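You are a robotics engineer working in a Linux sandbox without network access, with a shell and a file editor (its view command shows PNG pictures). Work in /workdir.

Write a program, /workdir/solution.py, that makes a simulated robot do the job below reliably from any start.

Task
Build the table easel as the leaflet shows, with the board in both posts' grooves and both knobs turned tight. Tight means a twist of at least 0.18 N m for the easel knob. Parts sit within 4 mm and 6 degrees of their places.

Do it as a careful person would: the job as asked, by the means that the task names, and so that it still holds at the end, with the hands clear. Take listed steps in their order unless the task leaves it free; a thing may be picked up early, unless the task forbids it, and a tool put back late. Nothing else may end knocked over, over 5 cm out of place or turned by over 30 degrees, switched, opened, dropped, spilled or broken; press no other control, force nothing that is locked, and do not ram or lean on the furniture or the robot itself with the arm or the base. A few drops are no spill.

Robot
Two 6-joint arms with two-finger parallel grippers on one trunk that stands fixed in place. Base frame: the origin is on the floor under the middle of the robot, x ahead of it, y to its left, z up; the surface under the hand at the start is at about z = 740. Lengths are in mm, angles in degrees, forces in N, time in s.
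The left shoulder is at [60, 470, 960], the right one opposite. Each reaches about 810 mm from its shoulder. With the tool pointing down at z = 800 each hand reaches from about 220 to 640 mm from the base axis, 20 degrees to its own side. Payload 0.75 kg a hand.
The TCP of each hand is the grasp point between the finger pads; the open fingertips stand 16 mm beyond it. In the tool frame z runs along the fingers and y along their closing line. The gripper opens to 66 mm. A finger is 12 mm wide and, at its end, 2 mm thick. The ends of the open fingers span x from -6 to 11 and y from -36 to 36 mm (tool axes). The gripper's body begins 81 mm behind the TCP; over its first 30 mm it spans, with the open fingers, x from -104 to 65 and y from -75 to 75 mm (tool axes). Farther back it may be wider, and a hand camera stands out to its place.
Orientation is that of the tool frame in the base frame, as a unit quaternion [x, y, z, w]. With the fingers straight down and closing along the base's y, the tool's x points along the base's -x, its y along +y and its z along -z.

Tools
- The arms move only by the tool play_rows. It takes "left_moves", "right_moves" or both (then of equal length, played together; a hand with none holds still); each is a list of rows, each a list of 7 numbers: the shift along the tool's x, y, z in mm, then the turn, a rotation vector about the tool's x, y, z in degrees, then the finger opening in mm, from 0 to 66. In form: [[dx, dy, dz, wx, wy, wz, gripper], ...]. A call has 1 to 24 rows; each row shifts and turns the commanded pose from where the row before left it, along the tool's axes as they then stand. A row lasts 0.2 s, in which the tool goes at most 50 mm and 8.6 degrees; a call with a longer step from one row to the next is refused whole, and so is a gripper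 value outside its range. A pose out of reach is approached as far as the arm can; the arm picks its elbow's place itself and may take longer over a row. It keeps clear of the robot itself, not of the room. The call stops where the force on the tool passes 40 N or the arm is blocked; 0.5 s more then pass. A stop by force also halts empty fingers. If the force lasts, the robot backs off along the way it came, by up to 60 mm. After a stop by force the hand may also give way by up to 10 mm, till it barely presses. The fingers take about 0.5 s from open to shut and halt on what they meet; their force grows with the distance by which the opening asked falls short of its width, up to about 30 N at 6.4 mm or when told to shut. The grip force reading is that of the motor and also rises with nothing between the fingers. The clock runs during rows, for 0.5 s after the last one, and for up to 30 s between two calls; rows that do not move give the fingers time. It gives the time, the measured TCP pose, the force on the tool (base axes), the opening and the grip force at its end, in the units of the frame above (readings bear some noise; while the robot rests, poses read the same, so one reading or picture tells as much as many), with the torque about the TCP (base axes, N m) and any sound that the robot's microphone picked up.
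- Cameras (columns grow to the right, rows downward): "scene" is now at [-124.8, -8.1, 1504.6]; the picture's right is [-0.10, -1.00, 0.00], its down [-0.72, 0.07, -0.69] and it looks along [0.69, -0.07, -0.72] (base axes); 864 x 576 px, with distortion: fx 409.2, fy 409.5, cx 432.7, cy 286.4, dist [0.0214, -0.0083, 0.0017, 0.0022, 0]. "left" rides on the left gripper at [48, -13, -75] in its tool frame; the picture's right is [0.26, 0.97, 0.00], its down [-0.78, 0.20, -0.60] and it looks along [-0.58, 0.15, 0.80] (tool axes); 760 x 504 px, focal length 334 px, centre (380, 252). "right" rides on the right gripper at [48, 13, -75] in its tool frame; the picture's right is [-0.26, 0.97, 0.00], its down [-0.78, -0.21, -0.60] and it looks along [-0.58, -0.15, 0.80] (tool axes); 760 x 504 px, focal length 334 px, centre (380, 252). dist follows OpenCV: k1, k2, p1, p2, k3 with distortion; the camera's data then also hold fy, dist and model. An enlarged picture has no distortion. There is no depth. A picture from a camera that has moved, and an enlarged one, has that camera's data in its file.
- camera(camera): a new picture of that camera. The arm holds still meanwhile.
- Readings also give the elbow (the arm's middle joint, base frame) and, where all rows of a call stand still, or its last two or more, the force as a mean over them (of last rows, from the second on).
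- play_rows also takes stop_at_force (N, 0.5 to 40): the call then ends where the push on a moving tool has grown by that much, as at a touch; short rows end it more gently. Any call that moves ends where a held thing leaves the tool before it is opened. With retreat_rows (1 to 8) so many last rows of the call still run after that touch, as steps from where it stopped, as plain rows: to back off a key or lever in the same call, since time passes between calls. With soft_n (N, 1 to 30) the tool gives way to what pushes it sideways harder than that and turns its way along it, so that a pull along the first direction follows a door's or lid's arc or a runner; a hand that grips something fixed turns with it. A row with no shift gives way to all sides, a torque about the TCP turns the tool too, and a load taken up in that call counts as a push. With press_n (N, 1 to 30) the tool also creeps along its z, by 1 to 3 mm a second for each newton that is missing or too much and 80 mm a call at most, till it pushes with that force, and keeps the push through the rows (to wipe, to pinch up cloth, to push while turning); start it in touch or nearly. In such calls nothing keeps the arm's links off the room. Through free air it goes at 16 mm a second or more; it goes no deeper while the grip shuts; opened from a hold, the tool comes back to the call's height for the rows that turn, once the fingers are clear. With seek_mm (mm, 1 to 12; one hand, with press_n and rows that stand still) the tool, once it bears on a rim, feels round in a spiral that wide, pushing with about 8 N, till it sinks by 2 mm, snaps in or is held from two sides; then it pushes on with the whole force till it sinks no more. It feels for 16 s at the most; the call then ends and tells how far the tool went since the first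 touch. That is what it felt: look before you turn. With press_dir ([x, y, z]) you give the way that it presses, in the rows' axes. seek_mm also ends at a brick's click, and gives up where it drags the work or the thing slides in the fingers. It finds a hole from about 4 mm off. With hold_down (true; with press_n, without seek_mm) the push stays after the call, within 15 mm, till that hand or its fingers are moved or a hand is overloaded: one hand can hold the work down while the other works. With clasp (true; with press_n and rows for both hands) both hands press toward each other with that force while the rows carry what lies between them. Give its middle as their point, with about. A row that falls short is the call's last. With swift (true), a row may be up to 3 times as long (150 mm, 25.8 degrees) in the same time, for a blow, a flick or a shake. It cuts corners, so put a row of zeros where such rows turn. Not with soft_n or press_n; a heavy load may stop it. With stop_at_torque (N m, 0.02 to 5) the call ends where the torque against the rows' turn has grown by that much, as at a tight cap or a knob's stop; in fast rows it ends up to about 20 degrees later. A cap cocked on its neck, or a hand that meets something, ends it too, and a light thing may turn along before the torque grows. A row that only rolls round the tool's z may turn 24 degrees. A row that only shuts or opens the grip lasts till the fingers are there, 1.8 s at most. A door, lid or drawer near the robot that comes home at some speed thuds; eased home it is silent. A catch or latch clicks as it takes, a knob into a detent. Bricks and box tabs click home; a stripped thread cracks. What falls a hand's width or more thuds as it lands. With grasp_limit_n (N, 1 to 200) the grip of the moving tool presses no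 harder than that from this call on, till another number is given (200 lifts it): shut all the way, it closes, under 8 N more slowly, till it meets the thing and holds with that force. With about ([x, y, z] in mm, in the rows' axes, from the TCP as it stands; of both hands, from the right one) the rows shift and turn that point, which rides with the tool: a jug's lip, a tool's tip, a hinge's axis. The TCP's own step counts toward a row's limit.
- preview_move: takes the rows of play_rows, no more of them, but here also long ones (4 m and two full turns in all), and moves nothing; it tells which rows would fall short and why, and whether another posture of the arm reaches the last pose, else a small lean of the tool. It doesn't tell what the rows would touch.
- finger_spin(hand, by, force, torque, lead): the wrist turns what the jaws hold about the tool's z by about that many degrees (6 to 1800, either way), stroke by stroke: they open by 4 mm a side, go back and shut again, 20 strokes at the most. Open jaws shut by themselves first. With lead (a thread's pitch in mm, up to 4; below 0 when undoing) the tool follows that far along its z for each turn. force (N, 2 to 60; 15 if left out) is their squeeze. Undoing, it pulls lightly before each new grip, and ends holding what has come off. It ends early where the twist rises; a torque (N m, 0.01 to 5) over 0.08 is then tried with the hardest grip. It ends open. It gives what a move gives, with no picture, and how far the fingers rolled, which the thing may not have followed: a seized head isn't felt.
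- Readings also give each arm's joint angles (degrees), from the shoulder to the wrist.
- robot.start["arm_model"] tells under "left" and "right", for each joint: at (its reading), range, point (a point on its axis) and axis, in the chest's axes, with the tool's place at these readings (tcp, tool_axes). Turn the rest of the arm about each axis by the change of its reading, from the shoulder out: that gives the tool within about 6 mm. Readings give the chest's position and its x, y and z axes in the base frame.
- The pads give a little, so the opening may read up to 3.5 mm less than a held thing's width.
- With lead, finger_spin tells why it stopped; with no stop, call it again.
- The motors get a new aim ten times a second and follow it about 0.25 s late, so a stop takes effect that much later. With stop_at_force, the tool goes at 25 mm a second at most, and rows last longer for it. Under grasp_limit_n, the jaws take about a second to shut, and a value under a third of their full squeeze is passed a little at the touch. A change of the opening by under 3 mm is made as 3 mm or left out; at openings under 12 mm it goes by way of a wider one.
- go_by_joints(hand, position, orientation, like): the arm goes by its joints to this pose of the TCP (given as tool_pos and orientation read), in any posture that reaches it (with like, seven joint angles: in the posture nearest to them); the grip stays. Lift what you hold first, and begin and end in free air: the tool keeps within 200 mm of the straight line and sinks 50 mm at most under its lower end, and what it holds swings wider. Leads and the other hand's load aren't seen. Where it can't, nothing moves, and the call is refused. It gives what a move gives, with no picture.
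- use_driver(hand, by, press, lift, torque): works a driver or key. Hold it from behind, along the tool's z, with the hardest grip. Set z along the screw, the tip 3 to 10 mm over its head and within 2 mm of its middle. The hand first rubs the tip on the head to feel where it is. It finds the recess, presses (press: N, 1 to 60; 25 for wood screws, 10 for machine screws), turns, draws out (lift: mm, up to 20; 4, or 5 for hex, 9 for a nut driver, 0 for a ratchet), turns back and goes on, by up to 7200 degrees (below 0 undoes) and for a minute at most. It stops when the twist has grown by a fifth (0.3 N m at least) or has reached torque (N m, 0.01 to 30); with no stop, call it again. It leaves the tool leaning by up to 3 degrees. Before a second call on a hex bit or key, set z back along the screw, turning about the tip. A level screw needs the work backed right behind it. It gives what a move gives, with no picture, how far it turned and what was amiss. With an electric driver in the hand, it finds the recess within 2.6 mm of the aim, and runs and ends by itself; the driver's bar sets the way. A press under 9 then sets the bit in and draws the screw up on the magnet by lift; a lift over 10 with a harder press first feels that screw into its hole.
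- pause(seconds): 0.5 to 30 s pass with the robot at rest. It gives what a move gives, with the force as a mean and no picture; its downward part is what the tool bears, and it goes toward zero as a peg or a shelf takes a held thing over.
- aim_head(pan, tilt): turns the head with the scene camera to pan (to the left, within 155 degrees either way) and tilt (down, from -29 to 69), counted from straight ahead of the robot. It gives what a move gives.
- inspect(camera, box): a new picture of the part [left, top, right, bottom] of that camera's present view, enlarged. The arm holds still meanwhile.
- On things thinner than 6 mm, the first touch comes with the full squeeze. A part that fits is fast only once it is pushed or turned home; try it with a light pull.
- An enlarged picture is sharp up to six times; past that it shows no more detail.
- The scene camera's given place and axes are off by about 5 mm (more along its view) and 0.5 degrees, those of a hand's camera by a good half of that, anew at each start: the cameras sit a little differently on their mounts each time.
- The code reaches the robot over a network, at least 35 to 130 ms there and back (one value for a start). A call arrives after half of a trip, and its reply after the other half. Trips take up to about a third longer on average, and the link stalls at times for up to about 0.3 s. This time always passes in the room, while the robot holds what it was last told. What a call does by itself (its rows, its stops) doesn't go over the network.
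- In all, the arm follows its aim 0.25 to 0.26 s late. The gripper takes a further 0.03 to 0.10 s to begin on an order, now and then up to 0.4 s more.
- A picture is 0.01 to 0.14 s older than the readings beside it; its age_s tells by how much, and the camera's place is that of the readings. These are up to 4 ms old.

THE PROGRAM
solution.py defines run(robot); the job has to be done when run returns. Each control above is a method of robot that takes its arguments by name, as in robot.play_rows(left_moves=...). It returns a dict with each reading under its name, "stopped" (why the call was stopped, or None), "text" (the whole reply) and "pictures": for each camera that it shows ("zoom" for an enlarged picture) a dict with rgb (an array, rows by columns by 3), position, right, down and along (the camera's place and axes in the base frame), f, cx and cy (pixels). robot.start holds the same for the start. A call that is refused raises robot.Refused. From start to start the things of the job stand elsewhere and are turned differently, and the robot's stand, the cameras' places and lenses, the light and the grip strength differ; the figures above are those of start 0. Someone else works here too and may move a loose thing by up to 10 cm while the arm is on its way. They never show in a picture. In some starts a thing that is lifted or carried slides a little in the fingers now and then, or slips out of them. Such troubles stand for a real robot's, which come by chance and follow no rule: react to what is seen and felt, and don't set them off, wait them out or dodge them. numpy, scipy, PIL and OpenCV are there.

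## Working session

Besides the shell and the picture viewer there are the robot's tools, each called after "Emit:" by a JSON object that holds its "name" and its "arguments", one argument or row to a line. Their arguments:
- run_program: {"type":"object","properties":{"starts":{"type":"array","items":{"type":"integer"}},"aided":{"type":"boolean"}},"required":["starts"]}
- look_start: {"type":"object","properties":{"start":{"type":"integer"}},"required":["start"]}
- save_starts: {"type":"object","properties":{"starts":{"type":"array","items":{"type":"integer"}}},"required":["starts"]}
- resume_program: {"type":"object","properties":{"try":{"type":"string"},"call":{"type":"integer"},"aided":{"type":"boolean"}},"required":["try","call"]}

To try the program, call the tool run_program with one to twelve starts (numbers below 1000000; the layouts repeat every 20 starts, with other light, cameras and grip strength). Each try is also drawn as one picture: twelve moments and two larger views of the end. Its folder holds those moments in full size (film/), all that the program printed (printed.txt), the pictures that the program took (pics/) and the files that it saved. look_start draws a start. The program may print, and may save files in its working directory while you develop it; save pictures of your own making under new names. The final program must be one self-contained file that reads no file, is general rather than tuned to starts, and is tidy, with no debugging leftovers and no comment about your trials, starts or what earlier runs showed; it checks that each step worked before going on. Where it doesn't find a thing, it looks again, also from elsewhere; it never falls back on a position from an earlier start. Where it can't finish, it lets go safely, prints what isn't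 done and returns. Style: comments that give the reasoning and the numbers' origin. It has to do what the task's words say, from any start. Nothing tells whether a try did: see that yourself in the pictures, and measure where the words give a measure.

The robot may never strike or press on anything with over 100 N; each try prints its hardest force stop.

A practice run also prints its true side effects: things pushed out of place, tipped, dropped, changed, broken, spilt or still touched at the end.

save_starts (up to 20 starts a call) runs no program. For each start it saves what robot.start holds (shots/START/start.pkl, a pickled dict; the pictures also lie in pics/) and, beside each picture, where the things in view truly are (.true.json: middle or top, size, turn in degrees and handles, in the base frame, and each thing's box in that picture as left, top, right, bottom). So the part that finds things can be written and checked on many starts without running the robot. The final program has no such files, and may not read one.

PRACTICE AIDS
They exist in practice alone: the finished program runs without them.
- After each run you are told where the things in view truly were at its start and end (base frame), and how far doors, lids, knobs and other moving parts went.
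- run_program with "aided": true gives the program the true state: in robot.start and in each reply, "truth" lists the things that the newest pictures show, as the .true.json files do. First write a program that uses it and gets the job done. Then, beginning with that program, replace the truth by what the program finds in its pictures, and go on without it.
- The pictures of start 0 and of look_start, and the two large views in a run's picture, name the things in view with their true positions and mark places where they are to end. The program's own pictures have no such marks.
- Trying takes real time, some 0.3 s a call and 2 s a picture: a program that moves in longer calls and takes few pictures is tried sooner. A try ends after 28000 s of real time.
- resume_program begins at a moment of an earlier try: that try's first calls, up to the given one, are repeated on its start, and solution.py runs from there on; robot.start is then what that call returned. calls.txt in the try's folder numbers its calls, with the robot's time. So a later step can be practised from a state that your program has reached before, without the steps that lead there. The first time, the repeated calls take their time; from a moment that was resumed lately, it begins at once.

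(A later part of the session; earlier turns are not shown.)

```bash
cd /workdir; cat src/50_arm.py src/60_eyes.py
```

```text
# ---------------------------------------------------------------------------
# An arm: where it truly is, and how to bring it somewhere in spite of sag and friction.
# ---------------------------------------------------------------------------

class Trouble(Exception):
    """A step went wrong; the hands can be freed and the step tried anew."""


class Arm:
    """`q` holds the joint readings, `tool` is the body at the tool's true pose.

    The two differ by `errors`: six joint offsets, the shift and turn of the shoulder, a shift of the TCP,
    and a leftover that holds only near the present posture. Each look improves them (a Kalman filter)."""
    # The readings are said to be some mm and 2 to 6 degrees off; nearly all of that sits in the wrist.
    SPREAD = np.r_[0.8, 0.8, 0.8, 3, 3, 3, 6, 6, 4, 0.4, 0.4, 0.5, 1, 1, 1, 0.7, 0.7, 0.7, 0.18, 0.18, 0.18]
    # Link masses (kg) at their centres, for arms of this build: (joint before the link, mass, centre).
    MASSES = ((1, 0.8, (30, 0, 200)), (2, 0.32, (110, 0, 0)), (3, 0.4, (270, 0, 0)), (4, 0.12, (30, 0, 0)),
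              (5, 0.65, (110, 0, 15)))
    SOFTNESS = np.array([0.7, 0.14, 0.15, 0.7, 0.45, 0])     # degrees that a joint gives for each N m
    FRICTION = np.array([0.26, 0.72, 0.48, 0.16, 0.1, 0.3])  # degrees by which a moving joint trails its aim
    SCATTER = np.array([0.04, 0.05, 0.05, 0.2, 0.15, 0.25])  # degrees by which it misses even so
    LEARNING = np.array([0.4, 0.4, 0.35, 0.12, 0.12, 0.12])  # the wrist's misses are mostly chance

    def __init__(self, robot, hand):
        self.robot, self.hand, self.side = robot, hand, SIDE[hand]
        self.mirror = np.array([-self.side, 1, 1, -self.side, 1, -self.side])
        self.errors, self.covariance = np.zeros(len(self.SPREAD)), np.diag(self.SPREAD ** 2)
        self.trails = np.array([-self.FRICTION, self.FRICTION])      # going down and going up
        self.tool = Body("tool", palm_shape(self.side))
        self.camera = Body("camera", parent=self.tool)
        self.fingers = [Body("finger", finger_shape(s), parent=self.tool) for s in (-1, 1)]
        self.limbs = [Body("upper arm", UPPER_ARM_SHAPE), Body("forearm", FOREARM_SHAPE)]
        self.bodies = [self.tool, *self.fingers, *self.limbs]
        self.q = self.aim = self.held = self.grasp = self.origin = None
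        self.read(robot.start)
        self.grip = self.opening

    # -- where it is

    def read(self, reply):
        self.opening = reply[self.hand + "_grip_width"]
        for finger, s in zip(self.fingers, (-1, 1)):
            finger.local = shift(0, s * self.opening / 2, 0)
        # Joints and pose are both rounded; together they give the joints more finely.
        joints = np.array(reply[self.hand + "_joint angles"])[[0, 1, 3, 4, 5, 6]] * self.mirror
        reading = pose(Rotation.from_quat(reply[self.hand + "_orientation"]).as_matrix(), reply[self.hand + "_tool_pos"])
        system = np.r_[jacobian(self.side, joints), 0.7 * np.eye(6)]
        miss = np.r_[difference(reading, forward(self.side, joints)), np.zeros(6)]
        q = joints + np.linalg.lstsq(system, miss, rcond=None)[0]
        if self.q is not None:
            kept = np.ones(len(self.SPREAD))
            kept[-6:] = np.exp(-np.abs(q - self.q).max() / 40)       # the leftover fades over some 40 degrees
            self.errors = self.errors * kept
            self.covariance = self.covariance * np.outer(kept, kept) + np.diag((1 - kept ** 2) * self.SPREAD ** 2)
        self.q = q
        self.update_bodies()

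    def update_bodies(self):
        self.tool.local = self.model(self.q)
        for limb, where in zip(self.limbs, self.limb_poses(self.q)):
            limb.local = where

    def model(self, q, errors=None):
        e = self.errors if errors is None else errors
        tool = twist(e[6:12], shoulder(self.side)) @ forward(self.side, q + e[:6]) @ shift(*e[12:15])
        return twist(e[15:], tool[:3, 3]) @ tool

    def limb_poses(self, q):
        frames = links(self.side, q + self.errors[:6])
        return frames[1], frames[3]

    def postures(self, tool, margin=0.0):
        """The joint readings at which the tool truly has this pose."""
        e = self.errors
        plain = inverse(twist(e[6:12], shoulder(self.side))) @ twist(-e[15:], tool[:3, 3]) @ tool @ shift(*-e[12:15])
        found = [q - e[:6] for q in postures(self.side, plain)]
        return [q for q in found if np.all((q > JOINT_LOW + margin) & (q < JOINT_HIGH - margin))]

    def posture(self, tool, near, margin=0.0):
        """The same, in the posture that `near` has, or None."""
        q = min(self.postures(tool, margin), key=lambda q: np.abs(q - near).sum(), default=None)
        return q if q is not None and np.abs(q - near).max() < 70 else None

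    def before_look(self):
        self.covariance[-6:, -6:] += 0.06 * np.diag(self.SPREAD[-6:] ** 2)
        self.gradient = np.array([difference(self.model(self.q, self.errors + step), self.tool.local) / 0.01
                                  for step in 0.01 * np.eye(len(self.errors))]).T
        self.tool.doubt = self.gradient @ self.covariance @ self.gradient.T

    def learn(self, fit):
        gain = self.covariance @ self.gradient.T @ np.linalg.inv(self.tool.doubt)
        self.errors = self.errors + gain @ fit.moved(self.tool)
        self.covariance = self.covariance - gain @ (self.tool.doubt - fit.doubt(self.tool)) @ gain.T
        self.errors[15:] += difference(self.tool.local, self.model(self.q))      # what the linear step missed
        self.update_bodies()

    # -- how it moves

    def sag(self, q):
        frames = links(self.side, q)
        torque = np.zeros(6)
        for j, (f, axis) in enumerate(zip(frames, JOINT_AXES)):
            for k, mass, centre in self.MASSES:
                if k >= j:
                    torque[j] += np.cross(apply(frames[k], centre) - f[:3, 3], -9.81e-3 * mass * Z) @ f[:3, :3] @ axis
        return self.SOFTNESS * torque

    def aim_for(self, q, going=0.0):
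        """The aim that brings the joints to q as they go this way, or that keeps them there."""
        share = np.clip(going / 0.06, -0.5, 0.5) + 0.5
        return q - self.sag(q) + share * self.trails[1] + (1 - share) * self.trails[0]

    def speeds(self, q, point):
        """The shift of a point of the tool for a degree of each joint."""
        speeds = jacobian(self.side, q + self.errors[:6])
        return speeds[:3] + np.cross(np.radians(speeds[3:].T), self.model(q)[:3, :3] @ point).T

    def lead(self, q, force, point=PINCH):
        """How far the aims must lie beyond q for a point of the tool to push with this force."""
        return self.SOFTNESS * np.degrees(force @ self.speeds(q, point)) / 1000

    def aims_along(self, path):
        """Each joint's aim leads it by its friction."""
        going = np.diff(path, axis=0)
        return [self.aim_for(q, way) for q, way in zip(path, [going[0], *going])]

    def jump(self, q, halvings=3):
        """Goes by the joints. The robot refuses wide swings, so those are made in halves."""
        aim = self.aim_for(q, q - self.q)
        tool = forward(self.side, aim)
        try:
            reply = self.robot.go_by_joints(hand=self.hand, position=tool[:3, 3].tolist(),
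                                            orientation=Rotation.from_matrix(tool[:3, :3]).as_quat().tolist(),
                                            like=np.insert(q * self.mirror, 2, 0).tolist())
        except self.robot.Refused as refusal:
            if not halvings:
                raise Trouble(f"the {self.hand} arm can't go there: {refusal}")
            self.jump((self.q + q) / 2, halvings - 1)
            return self.jump(q, halvings - 1)
        self.aim = aim
        self.take(reply)

    def take(self, reply):
        self.read(reply)
        if reply["stopped"]:
            self.aim = None
            raise Trouble(f"the {self.hand} arm was stopped: {reply['stopped']}")

    def rows(self, aims):
        """Rows are steps from the commanded pose, which is unknown after a stop till a jump sets it anew."""
        if self.aim is None:
            self.jump(self.q)
        tools = [forward(self.side, aim) for aim in (self.aim, *aims)]
        self.aim = aims[-1]
        steps = [inverse(a) @ b for a, b in zip(tools, tools[1:])]
        return [[*step[:3, 3].tolist(), *rotvec(step).tolist(), float(self.grip)] for step in steps]

    def play(self, aims):
        rows = self.rows(aims)
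        for start in range(0, len(rows), 24):
            try:
                self.take(self.robot.play_rows(**{self.hand + "_moves": rows[start:start + 24]}))
            except self.robot.Refused as refusal:
                self.aim = None
                raise Trouble(f"the {self.hand} arm can't move so: {refusal}")

    def trace(self, tools, near, margin=1.0):
        """The postures, one following from the other, for a run of poses; None if one is out of reach."""
        path = [near]
        for tool in tools:
            path.append(self.posture(tool, path[-1], margin))
            if path[-1] is None:
                return None
        return path[1:]

    def move(self, *tools, point=(0, 0, 0), pace=6.0, free=True):
        """Takes the tool's `point` in straight lines through its places in `tools`, by `pace` mm a row.
        At the end the aims fall back, so that the joints rest unstrained and don't creep."""
        steps = [self.tool.pose]
        for tool in tools:
            distance, angle = gap(tool, steps[-1], point)
            count = int(max(distance / pace, 3 * angle / pace)) + 1
            steps += [blend(steps[-1], tool, k / count, point) for k in range(1, count + 1)]
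        path = self.trace(steps, self.q)
        if path is None:
            raise Trouble(f"the {self.hand} arm doesn't reach along its way")
        aims = self.aims_along(path)
        self.play(aims[len(path) == 2:] + [aims[-1]] * 2 + [self.aim_for(path[-1])] * 2)
        if free:
            self.learn_friction(path[-1], path[-1] - path[-2])

    def learn_friction(self, wanted, going):
        """Only a move in free air tells how large the friction is."""
        miss = np.clip(wanted - self.q, -0.5, 0.5) * self.LEARNING * (np.abs(going) > 0.03)
        self.trails += miss * np.where([going < 0, going > 0], 1.0, 0.3)
        half = np.clip((self.trails[1] - self.trails[0]) / 2, 0.5 * self.FRICTION, 1.8 * self.FRICTION)
        self.trails = self.trails.mean(0) + np.array([-half, half])

    def nudge(self, tool, points, free=True):
        """A move of a few mm that brings the tool's `points` to their places in `tool`. Each joint that moves
        adds its own scatter, so only those are used that do more good than harm; the others keep their aims."""
        here, speeds = self.tool.pose, jacobian(self.side, self.q + self.errors[:6])
        weights = np.array([1, 1, 0.5]) / np.sqrt(len(points))      # height matters less; a degree counts as 0.7 mm
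        system = np.vstack([(speeds[:3].T + np.cross(np.radians(speeds[3:].T), here[:3, :3] @ p)).T * weights[:, None]
                            for p in points] + [0.7 * speeds[3:]])
        miss = np.r_[((apply(tool, points) - apply(here, points)) * weights).ravel(), 0.7 * difference(tool, here)[3:]]
        choices = []
        for used in np.array(list(itertools.product((0, 1), repeat=6)))[1:]:
            step = np.linalg.lstsq(system * used, miss, rcond=None)[0] * used
            choices.append((np.sum((system @ step - miss) ** 2) + np.sum((system * used * self.SCATTER) ** 2), step))
        step = min(choices, key=lambda choice: choice[0])[1]
        path = np.linspace(self.q, self.q + step, int(np.linalg.norm(miss) / 1.5) + 2)
        aims = self.aims_along(path)[len(path) == 2:]
        aims += [aims[-1]] * 2 + [self.aim_for(path[-1])] * 2
        self.play([aim if self.aim is None else np.where(step == 0, self.aim, aim) for aim in aims])
        note("      nudge", step, "miss", self.q - path[-1])
        if free:
            self.learn_friction(path[-1], step)

    def settle(self, tool, points, tolerance, tries):
        for _ in range(tries):
            miss = (apply(tool, points) - apply(self.tool.pose, points)) * (1, 1, 0.5)
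            if np.linalg.norm(miss, axis=1).max() < tolerance and gap(tool, self.tool.pose)[1] < 1.2:
                return
            self.nudge(tool, points)

    def press(self, point, forces, shake):
        """Pushes straight down at a point of the tool, row by row with these forces. Aiming lower instead would
        push sideways too, as the joints differ in softness. Waist and wrist shake the point by `shake` mm."""
        speeds = self.speeds(self.q, point)
        going = np.zeros(6)
        going[1:3] = np.linalg.lstsq(speeds[:, 1:3], -Z, rcond=None)[0]
        swing = (self.FRICTION + np.minimum(shake / np.linalg.norm(speeds, axis=0), shake)) * (1, 0, 0, 1, 1, 1) * (shake > 0)
        periods = np.array([7, 1, 1, 9, 11, 5])
        aims = [self.aim_for(self.q, going) + self.lead(self.q, -force * Z, point) + swing * np.sin(2 * np.pi * k / periods)
                for k, force in enumerate(forces)]
        self.play(aims + [self.aim_for(self.q, going) + self.lead(self.q, -forces[-1] * Z, point)] * 2)

    def roll(self, angle, push=0.0):
        """Turns the last joint alone while the hand pushes down with `push` N. Gives the twist in N m that
        the joint's motor then holds, its own friction included."""
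        if self.aim is None:
            self.jump(self.q)
        start = self.aim_for(self.q) + self.lead(self.q, -push * Z)
        start[5] = self.aim[5]
        count = int(abs(angle) / 18) + 1
        rows = self.rows([start]) + [[0, 0, 0, 0, 0, angle / count, float(self.grip)]] * count
        self.aim = start + (0, 0, 0, 0, 0, angle)
        reply = self.robot.play_rows(**{self.hand + "_moves": rows})
        self.take(reply)
        return -np.dot(reply[self.hand + "_moment"], forward(self.side, self.q)[:3, 2])

    def relax(self):
        """Takes the strain out of the joints where they stand."""
        rest = self.aim_for(self.q)
        self.play(np.linspace(rest if self.aim is None else self.aim, rest, 5)[1:])

    def set_grip(self, opening, force=200):
        self.grip = opening
        still = [0, 0, 0, 0, 0, 0, float(opening)]
        self.take(self.robot.play_rows(**{self.hand + "_moves": [still] * 3}, grasp_limit_n=force))

# ---------------------------------------------------------------------------
# What is known of the room, and how it is found and kept up to date.
# ---------------------------------------------------------------------------

KIT = dict(tray=2, base=1, board=1, roll=1, rail=1, post=2, fork=2, cup=2, knob=2)
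WORK_AREA = ((180, -700), (720, 700))      # what the hands can reach of the table
FIRM = 0.4      # of a thing that is where it should be, about twice this share of edges is found; of others half


def turns(axis, count, first=np.eye(4)):
    return [turn(axis, 360 * k / count) @ first for k in range(count)]


# The ways each thing can rest, that of the kit as delivered first. Those that share a silhouette
# form a group, listed with the turn after which that silhouette repeats.
RESTS = dict(
    tray=[(180, [np.eye(4)])],
    base=[(180, turns(Z, 2))],
    board=[(180, [turn(X, -90)])],
    roll=[(180, [turn(Y, 90)])],
    rail=[(180, [np.eye(4)]), (180, [turn(X, 90)])],
    post=[(180, [r for roll in turns(Z, 4) for r in turns(Z, 2, turn(Y, -90) @ roll)]), (90, turns(Z, 4))],
    fork=[(180, turns(Z, 2, turn(X, -90))), (180, turns(Z, 2, turn(Y, 90))), (180, [np.eye(4), turn(X, 180)])],
    cup=[(1, [np.eye(4), turn(X, 180)]), (180, turns(Z, 2, turn(Y, 90)))],
    knob=[(1, [turn(Z, a) @ up for up in (np.eye(4), turn(X, 180)) for a in (0, 20, 40)]), (180, turns(Z, 2, turn(Y, 90)))])


def resting(shape, rotation):
    """The pose with this rotation that has the shape's middle over the origin and its lowest point on z = 0."""
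    centred = rotation @ shift(*-shape.middle)
    return shift(0, 0, -apply(centred, shape.corners)[:, 2].min()) @ centred


def middle(body):
    return apply(body.pose, body.shape.middle)


def corners(body):
    return apply(body.pose, body.shape.corners)


def covers(body, point, margin=0.0):
    """Whether a point lies over a flat, oblong body."""
    local = apply(inverse(body.pose), [*point[:2], TABLE])
    return bool(np.all(np.abs(local[:2]) < body.shape.corners[:, :2].max(0) + margin))


class Room:
    def __init__(self, robot):
        self.robot = robot
        self.arms = [Arm(robot, hand) for hand in SIDE]
        self.head = Body("head")
        self.things, self.lost = [], []
        self.near_edge = None

    @property
    def base(self):
        return next(thing for thing in self.things + self.lost if thing.name == "base")

    def all(self, kind):
        return [thing for thing in self.things if thing.name == kind]

    def holder(self, thing):
        return next((arm for arm in self.arms if arm.held is thing), None)

    def bodies(self):
        return self.things + [body for arm in self.arms for body in arm.bodies]

    # -- pictures

    def fit_camera(self, arm):
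        """The hand's camera sits some mm off its stated place; the fingers in its picture tell by how much."""
        picture = self.robot.camera(camera=arm.hand)["pictures"][arm.hand]
        arm.balance = white_balance(picture["rgb"])
        arm.camera.local = inverse(forward(arm.side, arm.q)) @ stated_pose(picture)
        arm.camera.allow(2.5, 0.3)
        Fit([View(picture, arm.camera)], arm.fingers, [arm.camera])

    def hand_view(self, arm):
        return View(self.robot.camera(camera=arm.hand)["pictures"][arm.hand], arm.camera, balance=arm.balance)

    def face_table(self):
        self.robot.aim_head(pan=0, tilt=52)         # from 750 mm above the table and 550 mm short of its middle
        picture = self.robot.camera(camera="scene")["pictures"]["scene"]
        self.whole = View(picture, self.head, stated_pose(picture))
        left, top, right, bottom = self.box(cuboid(*zip(*WORK_AREA), [TABLE]), 0)
        self.balance = white_balance(picture["rgb"][top:bottom, left:right])

    def box(self, points, margin):
        """The part of the scene camera's picture round these points, in its shape and enlarged six times at most."""
        pixels, depth = self.whole.project(points)
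        size = self.whole.size
        spare = margin * self.whole.focal[0] / depth.mean()
        extent = size * np.clip(((np.ptp(pixels, axis=0) + 2 * spare) / size).max(), 1 / 6, 1)
        corner = np.clip((pixels.min(0) + pixels.max(0) - extent) / 2, 0, size - extent)
        return [int(v) for v in (*corner, *(corner + extent))]

    def scene_view(self, points, margin=30):
        picture = self.robot.inspect(camera="scene", box=self.box(points, margin))["pictures"]["zoom"]
        return View(picture, self.head, stated_pose(picture), self.balance)

    def wide_view(self):
        return self.scene_view(cuboid(*zip(*WORK_AREA), [TABLE]), 0)

    # -- following what is known

    def fit(self, views, arms=()):
        """Fits all parts, and the hands that took pictures, to these views."""
        fingers = [finger for arm in arms for finger in arm.fingers]
        return Fit(views, self.parts() + fingers, self.parts() + [arm.tool for arm in arms], self.bodies())

    def look(self, arms, spots=(), wanted=()):
        """Takes a picture from each of these hands and an enlarged one round each group of points, and learns
        from them where things are and how the arms are off. The `wanted` things have to show where expected."""
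        views = [self.hand_view(arm) for arm in arms] + [self.scene_view(points) for points in spots]
        for arm in arms:
            arm.before_look()
        fit = self.fit(views, arms)
        astray = [thing for thing in wanted if fit.firmness(thing) < FIRM]
        if astray:
            trace_fit(fit, "astray")
            fit.undo()
            for thing in astray:
                self.refind(thing, views)
            fit = self.fit(views, arms)
        trace_fit(fit)
        for thing in astray:
            if fit.firmness(thing) < FIRM:
                fit.undo()
                raise Trouble(f"the {thing.name} isn't where it was expected")
        for arm in arms:
            arm.learn(fit)
        for thing in self.things:
            if fit.lengths([thing])[0] > 40:
                thing.doubt = thing.play

    def refind(self, thing, views):
        """Tries poses round the expected one: a held part slides and swings between the pads, a loose one
        shifts on its floor, and one that was let go over its place drops into it."""
        expected, holder = thing.local, self.holder(thing)
        if holder:
            down = -holder.tool.pose[2, :3] * (1, 0, 1)
            guesses = [shift(*down * slide) @ turn(Y, swing, PINCH) @ expected
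                       for slide in (-5, 0, 6, 12) for swing in (0, -7, 7, -15, 15, -25, 25)]
            doubt = variances((3, 0.5, 3), (1.5, 4, 1.5))
        else:
            guesses = [shift(x, y) @ expected for x, y in itertools.product((0, -9, 9), repeat=2)] + thing.guesses
            doubt = variances((4, 4, 2), (2, 2, 4))
        results = []
        for guess in guesses:
            thing.local, thing.doubt = guess, doubt
            fit = Fit(views, [thing], [thing], self.bodies())
            results.append((fit.score(thing), thing.local, fit.firmness(thing) * (fit.lengths([thing])[0] > 20)))
        _, best, firmness = max(results, key=lambda result: result[0])
        note("   refind", thing.name, round(firmness, 2), difference(best, expected, thing.pivot))
        thing.local = best if firmness >= FIRM else expected
        thing.loosen(1, 1)
        return firmness >= FIRM

    def stands(self, thing, views, length=0.0):
        """Whether these views show a thing just where it is thought to be, with at least so many mm of its edges."""
        fit = Fit(views, [thing], [thing], self.bodies())
        there = fit.firmness(thing) >= FIRM and fit.lengths([thing])[0] >= length
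        if not there:
            fit.undo()
        return there

    def review(self):
        """With the arms out of the way: what isn't where it was thought to be is looked for anew.
        The base comes first, since the parts in it go with it."""
        wide = self.wide_view()
        for tray in self.all("tray"):
            self.follow_tray(tray, wide)
        fit = self.fit([wide])
        trace_fit(fit)
        doubtful = [part for part in self.parts() if not self.holder(part) and (part.guesses or fit.firmness(part) < 1.3 * FIRM)]
        fit.undo()      # the wide picture is too coarse to improve on the closer ones
        for part in sorted(doubtful, key=lambda part: part.name != "base"):
            if self.base in self.lost and self.base in part.lineage():
                continue
            views = [self.scene_view(corners(part))]
            if not self.stands(part, views) and not self.refind(part, views):
                note("   lost", part.name, middle(part))
                self.things.remove(part)
                self.lost.append(part)
                if part is self.base:
                    self.search("base", wide, self.scene_view)
            part.guesses = []
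        self.complete(wide, self.scene_view)

    def follow_tray(self, tray, wide):
        """A tray's pale edges are faint, so it is taken to have moved only if it fits much better elsewhere."""
        fit = Fit([wide], [tray], [tray], self.bodies())
        found, expected = fit.lengths([tray])
        if found < 0.3 * expected:
            self.things.remove(tray)
            self.lost.append(tray)
            if not self.search("tray", wide, self.scene_view):
                self.things.append(self.lost.pop())

    def missing(self):
        return [kind for kind, count in KIT.items() for _ in range(count - len(self.all(kind)))]

    def complete(self, wide, close_up):
        """Looks for all that is missing; for what was lost, first where it was last seen."""
        for thing in self.lost[:]:
            view = close_up(corners(thing))
            if view.shows(corners(thing)).all() and self.stands(thing, [view], thing.shape.radius * 2):
                self.lost.remove(thing)
                self.things.append(thing)
        return [self.search(kind, wide, close_up) for kind in self.missing()]

    # -- finding things

    def floor(self, kind, point):
        """The height that a thing rests at there. The board's ribs are 12 mm high, the roll's cradle 2 mm."""
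        if kind not in ("tray", "base"):
            if any(covers(base, point) for base in self.all("base")):
                return BASE_TOP
            if any(covers(tray, point) for tray in self.all("tray")):
                return TRAY_FLOOR + dict(board=12, roll=2).get(kind, 0)
        return TABLE

    def area(self):
        """The trays stand a little in from the table's near edge; its wooden front lies nearer than they."""
        if self.near_edge is None and len(self.all("tray")) == 2:
            self.near_edge = min(corners(tray)[:, 0].min() for tray in self.all("tray"))
        return ((self.near_edge - 12, WORK_AREA[0][1]), WORK_AREA[1]) if self.near_edge else WORK_AREA

    def parts(self):
        return [thing for thing in self.things if thing.name != "tray"]

    def lay(self, thing):
        """A loose thing may shift and turn in the plane."""
        thing.attach(None)
        thing.allow((0.7, 0.7, 0.25), (0.1, 0.1, 0.5 if thing.name != "knob" else 3), thing.shape.middle)

    def search(self, kind, wide, close_up):
        """Looks for one more thing of this kind in the view `wide`; `close_up` gives a view of some points."""
        shape, eye = SHAPES[kind], wide.pose[:3, 3]
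        for period, rotations in RESTS[kind]:
            rest = resting(shape, rotations[0])
            usual = TABLE if kind in ("tray", "base") else TRAY_FLOOR + 12 * (kind == "board")
            lift = apply(rest, shape.middle)[2]
            results = []
            for _, x, y, angle in sightings(wide, shape, rest, usual, period, self.area(), self.things)[:6]:
                ray = np.array([x, y, usual + lift]) - eye
                spot = eye + ray * (BASE_TOP + lift - eye[2]) / ray[2]
                floor = self.floor(kind, spot if self.floor(kind, spot) == BASE_TOP else (x, y))
                spot = eye + ray * (floor + lift - eye[2]) / ray[2]
                place = shift(*spot[:2], floor) @ turn(Z, angle)
                view = close_up(apply(place @ rest, shape.corners))
                results.append(max((self.test(kind, place @ resting(shape, r), view) for r in rotations), key=lambda r: r[0]))
                note("   cand", kind, np.round([_, x, y, angle], 2), np.round(results[-1][:2], 2))
                if results[-1][1] > 0.7:
                    break
            score, support, thing, view = max(results, key=lambda r: r[1], default=(0, 0, None, None))
            if support > (0.35 if kind == 'tray' else 0.5):
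                self.add(thing)
                return view
        return None

    def add(self, found):
        """A thing that was lost keeps its body, so that whatever is attached to it follows."""
        thing = next((thing for thing in self.lost if thing.name == found.name), found)
        if thing is not found:
            self.lost.remove(thing)
            note("   found", thing.name, middle(found), found.pose[2, :3])
        thing.pose = found.pose
        self.lay(thing)
        self.things.append(thing)

    def test(self, kind, where, view):
        """How well a thing fits near this pose: its score, and the share of its edges that is found.
        The camera's place is least sure along its view, so the thing may go that way for the fit."""
        thing = Body(kind, SHAPES[kind], where)
        thing.allow((6, 6, 0), (0, 0, 12 if kind == "knob" else 5), thing.shape.middle)
        height, sight = middle(thing)[2], unit(middle(thing) - view.pose[:3, 3])
        thing.doubt = thing.play + block_diag(np.outer(sight, sight) * (0.01 * gap(where, view.pose)[0]) ** 2, np.zeros((3, 3)))
        fit = Fit([view], [thing], [thing], self.bodies())
        score, (found, expected) = fit.score(thing), fit.lengths([thing])
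        thing.pose = shift(*sight * (height - middle(thing)[2]) / sight[2]) @ thing.pose
        return score, found / max(expected, thing.shape.radius * 3), thing, view

    def take_stock(self):
        """Finds the kit. Things of known size on a level table also show how the head's camera is off."""
        wide = self.wide_view()
        views = [view for view in self.complete(wide, self.scene_view) if view]
        self.head.allow((5, 5, 7), 0.5, wide.pose[:3, 3])
        for things, free in ((self.parts(), [self.head]), (self.all("tray"), [])):
            for thing in things:
                thing.doubt = variances((8, 8, 0), (0, 0, 3))
            fit = Fit(views, things, things + free, self.bodies())
            trace_fit(fit)
        for thing in self.things:
            thing.doubt = thing.play
        self.near_edge = None       # to be taken anew from the trays as they are now known
```

```bash
cd /workdir; cat src/70_plan.py
```

```text
# ---------------------------------------------------------------------------
# Planning: room to move, ways between postures, and the choice of hand and grasp.
# ---------------------------------------------------------------------------

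STANDOFF = 40.0     # from here the fingers go straight in
HOVER = 14.0        # a part is first held this far over the rim that it is to enter
SPIN_STANDOFF = 28.0        # over the knobs the arms have little height to spare
STROKE = 155.0      # the wrist rolls from this far back to this far on
TIGHT = 1.0         # the least clearance that a plan may have
# A square foot has 0.5 mm of play in its hole, less than the arm can be aimed to. Tilted, its lowest corner dips
# into the hole from 3 mm off, is drawn into the hole's corner, and stays there while the part is set upright.
# Each step: mm along the diagonal past the hole's corner, mm over the rim, share of the tilt.
CORNER_FIRST = ((-5, 5, 1), (-5, 2, 1), (-5, -2.8, 1), (5, -2.8, 1), (5, -5, 0.55), (5, -7.5, 0.2), (2, -12, 0))
FEET = dict(post=(11, 11, 0), fork=(17, 6, 0))
# The table, and the robot's own platform, which ends 115 mm ahead of the shoulders.
FURNITURE = Body("furniture", block_shape(cuboid((150, 900), (-900, 900), (TABLE - 60, TABLE)),
                                          cuboid((-300, 175), (-620, 620), (TABLE, 836))))
WALL_SHAPE = block_shape(cuboid((0, 300), (-700, 700), (TABLE, TABLE + 290)))


def clearance(movers, obstacles, enough=30.0):
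    """The least distance between two lists of (shape, pose), or `enough` if that is less."""
    least = enough
    for shape, where in movers:
        centre = apply(where, shape.middle)
        for other, there in obstacles:
            if np.linalg.norm(centre - apply(there, other.middle)) > shape.radius + other.radius + least:
                continue
            relative = inverse(there) @ where
            for a, b, t in ((shape, other, relative), (other, shape, inverse(relative))):
                points, near = apply(t, a.skin), apply(t, a.middle)
                for solid in b.solids:
                    if solid.distance(near) < a.radius + least:
                        least = min(least, solid.distance(points).min())
    return least


def hand_at(arm, tool, opening):
    return [(arm.tool.shape, tool)] + [(f.shape, tool @ shift(0, s * opening / 2)) for f, s in zip(arm.fingers, (-1, 1))]


def limbs_at(arm, q):
    return [(limb.shape, where) for limb, where in zip(arm.limbs, arm.limb_poses(q))]


def strain(q):
    """What speaks against a posture: a straight elbow or wrist, where small moves take large turns,
    and joints near their stops."""
    to_stop = np.minimum(q - JOINT_LOW, JOINT_HIGH - q).min()
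    return 12 * ramp(q[2], 50, 20) ** 2 + 14 * ramp(abs(q[4]), 28, 6) ** 2 + 6 * ramp(to_stop, 20, 3) + abs(q[3]) / 45


def pinches(kind):
    """Where a part may be gripped: (point, closing axis, width, what speaks against it), in its own axes."""
    if kind == "fork":
        return ([((0, 0, z), X, 34, abs(z - 46) / 5) for z in (38, 46, 54)]
                + [((0, 0, z), Y, 12, 1 + abs(z - 42) / 5) for z in (34, 42)])
    if kind == "post":      # near the middle its weight twists it least; the top is for a hand from above
        return [((0, 0, z), axis, 22, (z - 95) / 25 + against)
                for z in (100, 112, 124, 136, 148, 160) for axis, against in ((Y, 0), (X, 1))]
    if kind == "rail":
        return [((x, 0, 0), axis, width, abs(x) / 6) for x in (-15, 0, 15) for axis, width in ((Y, 24), (Z, 12))]
    if kind == "roll":
        return [((0, 0, z), t[:3, 0], 42, abs(z) / 4) for z in (-12, 0, 12) for t in turns(Z, 24)[:12]]
    if kind == "cup":
        return [((0, 0, z), t[:3, 0], 44, abs(z - 38) / 8) for z in (38, 44) for t in turns(Z, 16)[:8]]
    if kind == "knob":
        return [((0, 0, KNOB_GRIP), t[:3, 1], 33, 0) for t in turns(Z, 12)[:6]]


class Grasp:
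    """The tool's pose in a part's frame, with the fingers closing along `axis` on `point`."""

    def __init__(self, point, axis, approach, width, cost=0.0, spare=14):
        self.local = frame(approach, np.cross(axis, approach), point) @ shift(*-PINCH)
        self.point, self.axis, self.width, self.cost = np.array(point, float), axis, width, cost
        self.opening, self.standoff, self.extra_rise = min(width + spare, 66), STANDOFF, 0

    def holds(self, opening):
        """The pads give by 3.5 mm at most."""
        return opening > max(1.0, self.width - 4.5)

    def approach(self, where):
        """The tool's poses from the standoff to the grasp on a part at this pose."""
        return [where @ self.local @ shift(0, 0, -back) for back in (self.standoff, STANDOFF / 2, 0)]


class Scoop(Grasp):
    """The board lies on ribs, and the hand is too wide to take it level. So the hand, wide open and sloping
    as little as it can, slides its lower finger under a long edge. That finger lifts the edge as it closes."""
    BITE = 18.0       # of the board between the fingers: at a slope of 30 degrees that fills the gap under it

    def __init__(self, edge, offset, skew, side, slope):
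        inward = turn(Y, skew)[:3, :3] @ (-edge * Z)
        self.rim = np.array([offset, 0, edge * BOARD_HEIGHT / 2])
        super().__init__(self.rim + inward * (self.BITE - FINGER_TIP + PINCH[2]), side * Y, inward, 4,
                         abs(offset) / 6 + abs(skew) / 10 + (slope - 22) / 1.5, spare=62)
        self.edge, self.slope = edge, slope
        self.extra_rise = BOARD_HEIGHT * np.sin(np.radians(slope)) - self.opening / 2

    def approach(self, where):
        """Down to the floor before the edge, and in under it."""
        out, rim = where[:3, 2] * self.edge, apply(where, self.rim)
        tool = turn(np.cross(out, Z), self.slope, rim) @ where @ self.local
        # The board is 4 mm thick, and at the bite the finger's face has fallen back by 1.5 mm.
        under = shift(0, 0, -1.5) @ tool @ shift(0, np.sign(tool[2, 1]) * (self.opening / 2 + 1.5))
        before = shift(*(self.BITE + 8) * out) @ under
        return [shift(0, 0, STANDOFF) @ before, before, under]


def grasps(kind, where):
    """The grasps with the fingers closing about level, and not from below, on a part at this pose.
    On a thin part they are raised till the fingertips keep 1.5 mm off the floor."""
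    if kind == "board":
        return [Scoop(*choice) for choice in
                itertools.product((-1, 1), range(-28, 29, 14), range(-45, 46, 9), (-1, 1), (24, 27, 30, 33, 37))]
    found = []
    up = where[2, :3]
    floor = (SHAPES[kind].corners @ up).min()
    for point, axis, width, cost in pinches(kind):
        if abs(axis @ up) < 0.14:
            steepest = -unit(up - axis * (axis @ up))
            for tilt, side in itertools.product(range(-90, 91, 5 if kind == "fork" else 10), (-1, 1)):
                approach = turn(axis, tilt)[:3, :3] @ steepest
                below = (FINGER_TIP - PINCH[2]) * np.cos(np.radians(tilt)) + 5 * abs(np.sin(np.radians(tilt)))
                lift = max(0, floor + 1.5 + below - up @ point)
                found.append(Grasp(point + lift * up, side * axis, approach, width, cost + lift / 3 + abs(tilt) / 40,
                                   12 if kind == "fork" else 14))
                # A post taken end-on reaches deep into the hand, which has to start from beyond it.
                x, _, z = apply(inverse(found[-1].local), SHAPES[kind].skin).T
                found[-1].standoff = max(STANDOFF, FINGER_TIP + 12 - z[np.abs(x - PINCH[0]) < 22].min(initial=0))
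    return found


def spin_pose(knob, x):
    """The tool's pose for spinning a knob. The pads' middle lies 3.5 mm off the wrist's axis; 1.5 mm of that
    are granted to them, lest they squeeze the knob out, and the soft arm follows the wobble."""
    return frame(-Z, x, apply(knob.pose, (0, 0, KNOB_GRIP))) @ shift(-1.5, 0, -PINCH[2])


class Goal:
    """A place for a part: its pose in `parent`, how far it slides in from above, the points that go in first,
    the turns that leave it the same, and the goals `under` it. `part` is what has been put there."""

    def __init__(self, title, kind, parent, local, depth, tips=((0, 0, 0),), alike=(np.eye(4),), under=()):
        self.title, self.kind, self.parent, self.local = title, kind, parent, local
        self.depth, self.alike, self.under = depth, alike, under
        self.tips = np.array(tips, float)
        self.hover = depth + (STUD_LENGTH + 8 if kind == "board" else HOVER)     # the board comes in over the studs
        self.bite = min(3, depth / 2)       # so deep in, a part has surely passed the rim
        self.part, self.tight = None, kind != "knob"

    @property
    def done(self):
        return bool(self.part and self.tight)

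    def supports(self):
        return [goal.part for goal in self.under if goal.part] or [self.parent]

    def met_by(self, part, slack=1.0):
        """The task allows 4 mm and 6 degrees; a quarter of that is kept for what the pictures get wrong.
        A knob may be anywhere on its thread, and wobbles till the thread has caught."""
        miss, tilt = self.miss(part.pose), gap(part.pose, self.nearest(part.pose))[1]
        if self.kind == "knob" and self.depth:
            miss[:, 2], tilt = miss[:, 2] - np.clip(miss[:, 2], -THREAD_LENGTH, 0), tilt / 2
        return part.name == self.kind and np.linalg.norm(miss, axis=1).max() < 3 * slack and tilt < 4.5 * slack

    def poses(self):
        place = self.parent.pose @ self.local
        return [place @ same for same in self.alike]

    def nearest(self, where):
        """The pose here that is most like `where`; a round part keeps its spin."""
        end = max(self.poses(), key=lambda end: np.sum(end[:3, :3] * where[:3, :3]))
        return end @ turn(Z, rotvec(inverse(end) @ where)[2]) if self.kind in ("roll", "cup", "knob") else end

    def marks(self):
        """Where the tips belong."""
        return apply(self.parent.pose @ self.local, self.tips)

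    def tips_of(self, where):
        """Where they are on a part at this pose."""
        return apply(where @ inverse(self.nearest(where)), self.marks())

    def miss(self, where):
        return self.tips_of(where) - self.marks()


Plan = namedtuple("Plan", "cost arm part grasp start goal end arrival")


class Planner:
    def __init__(self, room):
        self.room = room
        self.lot = np.random.default_rng(0)
        self.whim = 0.0     # how much chance adds to a plan's cost, so that what failed isn't just repeated

    def obstacles(self, arm, without=()):
        """Beyond the trays stands the leaflet, 265 mm high; a wall there keeps the hands off it."""
        far = max((corners(tray)[:, 0].max() for tray in self.room.all("tray")), default=WORK_AREA[1][0] - 150)
        wall = (WALL_SHAPE, shift(far + 15))
        others = [body for other in self.room.arms if other is not arm for body in other.bodies]
        return [wall] + placed(body for body in self.room.things + others + [FURNITURE] if body not in without)

    def way(self, arm, goal):
        """Postures through which the arm gets to `goal` by its joints. Where it can't go straight, it is
        raised at the shoulder or folded at the elbow on the way; failing that, detours are drawn by lot.
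        The way keeps 25 mm from everything. Its ends have less, and it leaves them as steeply as it can."""
        obstacles = self.obstacles(arm, [arm.held])
        outposts = np.r_[[PINCH], apply(arm.held.local, arm.held.shape.corners) if arm.held else np.zeros((0, 3))]

        def room_at(q):
            tool = arm.model(q)
            load = [(arm.held.shape, tool @ arm.held.local)] if arm.held else []
            return clearance(hand_at(arm, tool, arm.opening) + limbs_at(arm, q) + load, obstacles, 25)

        ends = [(apply(arm.model(q), outposts), room_at(q)) for q in (arm.q, goal)]
        known = {}

        def free(a, b, slack, slope):
            count = int(np.abs(b - a) @ (10, 10, 8, 5, 6, 3) / 22) + 2     # mm that the hand goes for a degree
            for share in sorted(np.arange(1, count + 1) / count, key=lambda s: abs(s - 0.5)):
                q = a + (b - a) * share
                if q.tobytes() not in known:
                    inside = np.all((q > JOINT_LOW) & (q < JOINT_HIGH))
                    known[q.tobytes()] = room_at(q) if inside else -np.inf, apply(arm.model(q), outposts)
                room, points = known[q.tobytes()]
                if all(room < min(25, at_end - 1.5 + slope * max(0, np.linalg.norm(points - end, axis=1).max() - slack))
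                       for end, at_end in ends):
                    return False
            return True

        def escapes(q):
            """Straight up, and straight back along the fingers and then up."""
            tool = arm.model(q)
            runs = [[shift(0, 0, 70) @ tool], [shift(0, 0, 15) @ tool @ shift(0, 0, -60)]]
            return [[]] + [run for run in (arm.trace(run, q) for run in runs) if run]

        lifts = [size * np.array(way) for size in (7, 14, 24, 36) for way in ((0, -1, 0, 0, 1, 0), (0, -1.3, 0.8, 0, 0.5, 0))]
        detours = []
        for out, back in itertools.product(escapes(arm.q), escapes(goal)):
            a, b = [arm.q, *out][-1], [goal, *back][-1]
            middles = [[]] + [vias for lift in lifts for vias in ([a + lift], [b + lift], [a + lift, b + lift])]
            middles += [[a + u, (a + b) / 2 + lifts[-1] + self.lot.normal(0, (15, 10, 15, 30, 25, 30)), b + v]
                        for u, v in self.lot.choice(lifts, (8, 2))]
            detours += [[arm.q, *out, *vias, *back, goal] for vias in middles]
        detours.sort(key=lambda path: np.abs(np.diff(path, axis=0)).sum() + 25 * len(path))
        for paths in (detours[:80], detours[80:]):
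            for steepness, path in itertools.product(((8, 0.5), (25, 0.25), (120, 0.25)), paths):
                if all(free(a, b, *steepness) for a, b in zip(path, path[1:])):
                    return path[1:]
        raise Trouble(f"no free way for the {arm.hand} arm")

    def reach(self, arm, tools):
        """The least strain with which the arm goes through these poses, and its posture at the first."""
        best = (np.inf, None)
        for q in arm.postures(tools[0], 4):
            path = arm.trace(tools, q, 4)
            if path and np.abs(np.diff(path, axis=0)).max() < 45:
                best = min(best, (max(map(strain, path)), q), key=lambda b: b[0])
        return best

    def room_for(self, arm, q, tools, opening, obstacles):
        """Clearance of the hand on a run of poses. The fingertips are well known and may come nearer."""
        least = np.inf
        for tool, q in zip(tools, arm.trace(tools, q)):
            hand = hand_at(arm, tool, opening)
            least = min(least, clearance(hand[:1] + limbs_at(arm, q), obstacles, 14) - 4, clearance(hand[1:], obstacles, 8) + 2)
            if least < TIGHT - 3:
                break
        return least

    def unseen(self, arm, tool, points):
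        """The share of these points that lie outside the picture of the hand's camera."""
        x, y, z = apply(inverse(tool @ arm.camera.local), points).T
        return np.mean((np.abs(x) > 1.05 * z) | (np.abs(y) > 0.7 * z))

    def screened(self, arm, tool, opening, points):
        """The share of the room round these points that the hand hides from the head's camera."""
        around = np.vstack([point + extrude(circle(8, count=6), 0, 8) for point in points])
        return hidden(around, self.room.whole.pose[:3, 3], hand_at(arm, tool, opening)).mean()

    def setting(self, tool, goal, grasp):
        """The tool's poses from over the goal down to it and back off it."""
        return [shift(0, 0, goal.hover) @ tool, shift(0, 0, goal.depth / 2) @ tool, tool,
                tool @ shift(0, 0, -grasp.standoff / 2), tool @ shift(0, 0, -grasp.standoff)]

    def retreat(self, arm, far):
        """The roomiest way to back the open fingers off what they held: along them, rising more or less."""
        here, obstacles, options = arm.tool.pose, self.obstacles(arm), []
        for back, up in itertools.product((far, 0.6 * far, 0.25 * far), (0, 12, 25, 45)):
            tools = [shift(0, 0, up * share) @ here @ shift(0, 0, -back * share) for share in (0.3, 0.6, 1)]
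            if back + up >= 0.6 * far and arm.trace(tools, arm.q, 2):
                least = np.mean([self.room_for(arm, arm.q, [tool], arm.opening, obstacles) for tool in tools])
                options.append((min(least, 5) + (back - up / 3) / 15, tools[-1]))
        return max(options, key=lambda option: option[0], default=(0, here))[1]

    def leaning(self, arm, goal, signs, tilt):
        """The tool's poses that bring a square foot into its hole by one corner, and that corner in the tool's axes."""
        rim = shift(0, 0, goal.depth) @ goal.nearest(arm.held.pose)
        corner, out = apply(rim, np.multiply(FEET[goal.kind], signs)), rim[:3, :3] @ unit(signs)
        upright = rim @ inverse(arm.held.local)
        return ([shift(*along * out + up * Z) @ turn(np.cross(Z, out), share * tilt, corner) @ upright
                 for along, up, share in CORNER_FIRST], apply(inverse(upright), corner))

    def leanings(self, arm, goal):
        """The corners and tilts that the arm has reach and room for, the easiest first."""
        found, obstacles = [], self.obstacles(arm, [arm.held])
        for signs in itertools.product((-1, 1), (-1, 1), [0]) if goal.kind in FEET else ():
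            for tilt in (20, 14):
                tools = self.leaning(arm, goal, signs, tilt)[0]
                path = arm.trace(tools, arm.q, 3)
                if path and self.room_for(arm, arm.q, tools, arm.opening, obstacles) > TIGHT:
                    found.append((max(map(strain, path)) + np.abs(path[0] - arm.q).max() / 8 - tilt, signs, tilt))
                    break
        return [choice[1:] for choice in sorted(found)]

    def transfer(self, part, start, rise, goal, options=None):
        """The best plan to take a part from the pose `start`, out of which it has to rise so far, to a goal.
        If it is in a hand already, only its pose at the goal is left to choose."""
        plans = []
        holder = self.room.holder(part)

        def taking(grasp):
            tools = grasp.approach(start)
            return tools + [shift(0, 0, rise + grasp.extra_rise) @ tools[-1]]

        for arm in [holder] if holder else self.room.arms:
            tried = {}      # on a round part many grasps and turns come to the same pose of the hand
            for grasp in [arm.grasp] if holder else grasps(part.name, start) if options is None else options:
                cost, q = (0, arm.q) if holder else self.reach(arm, taking(grasp))
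                for end in goal.poses() if q is not None else ():
                    tool = end @ grasp.local
                    if tool[2, 2] < 0.1 + 0.3 * bool(holder):
                        key = (tool.round(1) + 0).tobytes()
                        if key not in tried:
                            more, there = self.reach(arm, self.setting(tool, goal, grasp))
                            tried[key] = more + 4 * self.unseen(arm, tool, goal.marks()), there
                        more, there = tried[key]
                        if there is not None:
                            chance = self.whim * self.lot.random()
                            plans.append(Plan(grasp.cost + cost + more + chance, arm, part, grasp, q, goal, end, there))
        best, known = None, {}
        needed = TIGHT - 3 * bool(holder)       # once the part is in the hand, the margins may be used up
        for plan in sorted(plans, key=lambda plan: plan.cost):
            if best and plan.cost >= best.cost:
                break
            arm, grasp = plan.arm, plan.grasp
            obstacles = self.obstacles(arm, [part])
            if (arm, grasp) not in known:
                own = clearance(hand_at(arm, grasp.local, grasp.opening), [(part.shape, np.eye(4))])
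                known[arm, grasp] = np.inf if holder else (own > 2.5) * self.room_for(
                    arm, plan.start, taking(grasp), grasp.opening, obstacles)
            least = known[arm, grasp]
            if least > needed:
                tools = self.setting(plan.end @ grasp.local, goal, grasp)
                least = min(least, self.room_for(arm, plan.arrival, tools, grasp.opening, obstacles))
            if least > needed:
                screened = self.screened(arm, shift(0, 0, goal.depth + 6) @ tools[2], grasp.width, goal.marks() + goal.depth * Z)
                plan = plan._replace(cost=plan.cost + 6 * ramp(least, 8, TIGHT) ** 2 + 3 * screened)
                best = min(best or plan, plan, key=lambda plan: plan.cost)
        return best

    def spinning(self, knob):
        """The arm that best reaches a knob from straight above, and its posture there with the wrist wound back."""
        options = []
        for arm in self.room.arms:
            tools = [shift(0, 0, up) @ spin_pose(knob, -X) for up in (SPIN_STANDOFF, 0)]
            cost, q = self.reach(arm, tools)
            if q is not None:
                options.append((cost, arm, np.r_[q[:5], -STROKE]))
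        if not options:
            raise Trouble("no hand reaches the knob from above")
        return min(options, key=lambda option: option[0])[1:]

    def wall_run(self, arm, wall, path, within, back):
        """The tool's poses that hold a wall of the base along its path, after and before one 40 mm off it.
        The hand leans `back` from the posts by about so many degrees, and further to keep its wrist `within` so many
        mm of the shoulder: freely along the wall, since the pads pivot on it, and a little across it, since they taper."""
        along, across = np.radians(list(itertools.product(range(-50, 51, 2), range(-10, 11, 2)))).T
        leaning = unit(np.outer(np.tan(along), np.cross(wall.axis, Z)) + np.outer(np.tan(across), wall.axis) - Z)
        tools, liked = [], np.radians(back) * np.cross(wall.axis, Z)[1]
        for where in path:
            spot, ways = apply(where, wall.point), leaning @ where[:3, :3].T
            far = np.linalg.norm(spot - (WRIST_TO_TCP + PINCH[2]) * ways - shoulder(arm.side), axis=1) - within
            way = ways[np.argmin(np.maximum(far, 0) ** 2 + (60 * (along - liked)) ** 2 + (150 * across) ** 2)]
            tools.append(frame(way, np.cross(where[:3, :3] @ wall.axis, way), spot) @ shift(*-PINCH))
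        return [tools[0] @ shift(0, 0, -STANDOFF), *tools, tools[-1] @ shift(0, 0, -STANDOFF)]

    def drag(self, base, path):
        """For each arm a grasp on the wall between a cup's recess and the base's edge, and its poses and
        postures along the path; None if the hands can't both follow it."""
        pairs, load = [], [part for part in self.room.things if part.parent is base]
        for sides in ((-1, 1), (1, -1)):
            choices = [[], []]
            for arm, side, options in zip(self.room.arms, sides, choices):
                obstacles = self.obstacles(arm, [base, *load])
                walls = (((side * 114.5, CUP_Y, -8), X, 21), ((side * CUP_X, -80.5, -8), Y, 11))
                for (point, axis, width), flip, within, back in itertools.product(
                        walls, (-1, 1), (575, 540, 480), (0, 20, 35) if load else [0]):
                    wall = Grasp(point, flip * axis, -Z, width)
                    tools = self.wall_run(arm, wall, path, within, back)
                    cost, q = self.reach(arm, tools)
                    if q is None:
                        continue
                    postures = arm.trace(tools, q)
                    if all(self.room_for(arm, q, [tool], wall.opening, obstacles + [(part.shape, where @ part.local) for part in load])
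                           > TIGHT for q, tool, where in zip(postures, tools, [path[0], *path, path[-1]])):
                        options.append((cost + 4 * max(1 + tool[2, 2] for tool in tools), wall, tools, postures))
            pairs += itertools.product(*choices)
        best = (np.inf, None)
        for pair in sorted(pairs, key=lambda pair: pair[0][0] + pair[1][0]):
            cost, least = pair[0][0] + pair[1][0], 30
            for k in range(0, len(path) + 2, 2):
                if least > 8 and cost + (30 - least) / 4 < best[0]:
                    least = clearance(*(hand_at(arm, tools[k], wall.opening) + limbs_at(arm, postures[k])
                                        for arm, (_, wall, tools, postures) in zip(self.room.arms, pair)), least)
            if least > 8 and cost + (30 - least) / 4 < best[0]:
                best = (cost + (30 - least) / 4, [option[1:] for option in pair])
        if best[1]:
            note("drag", round(best[0], 1), [(o[0].point, o[2][0].round(), o[2][-1].round(), round(max(angle_between(t[:3, 2], -Z) for t in o[1]))) for o in best[1]])
        return best[1]
```

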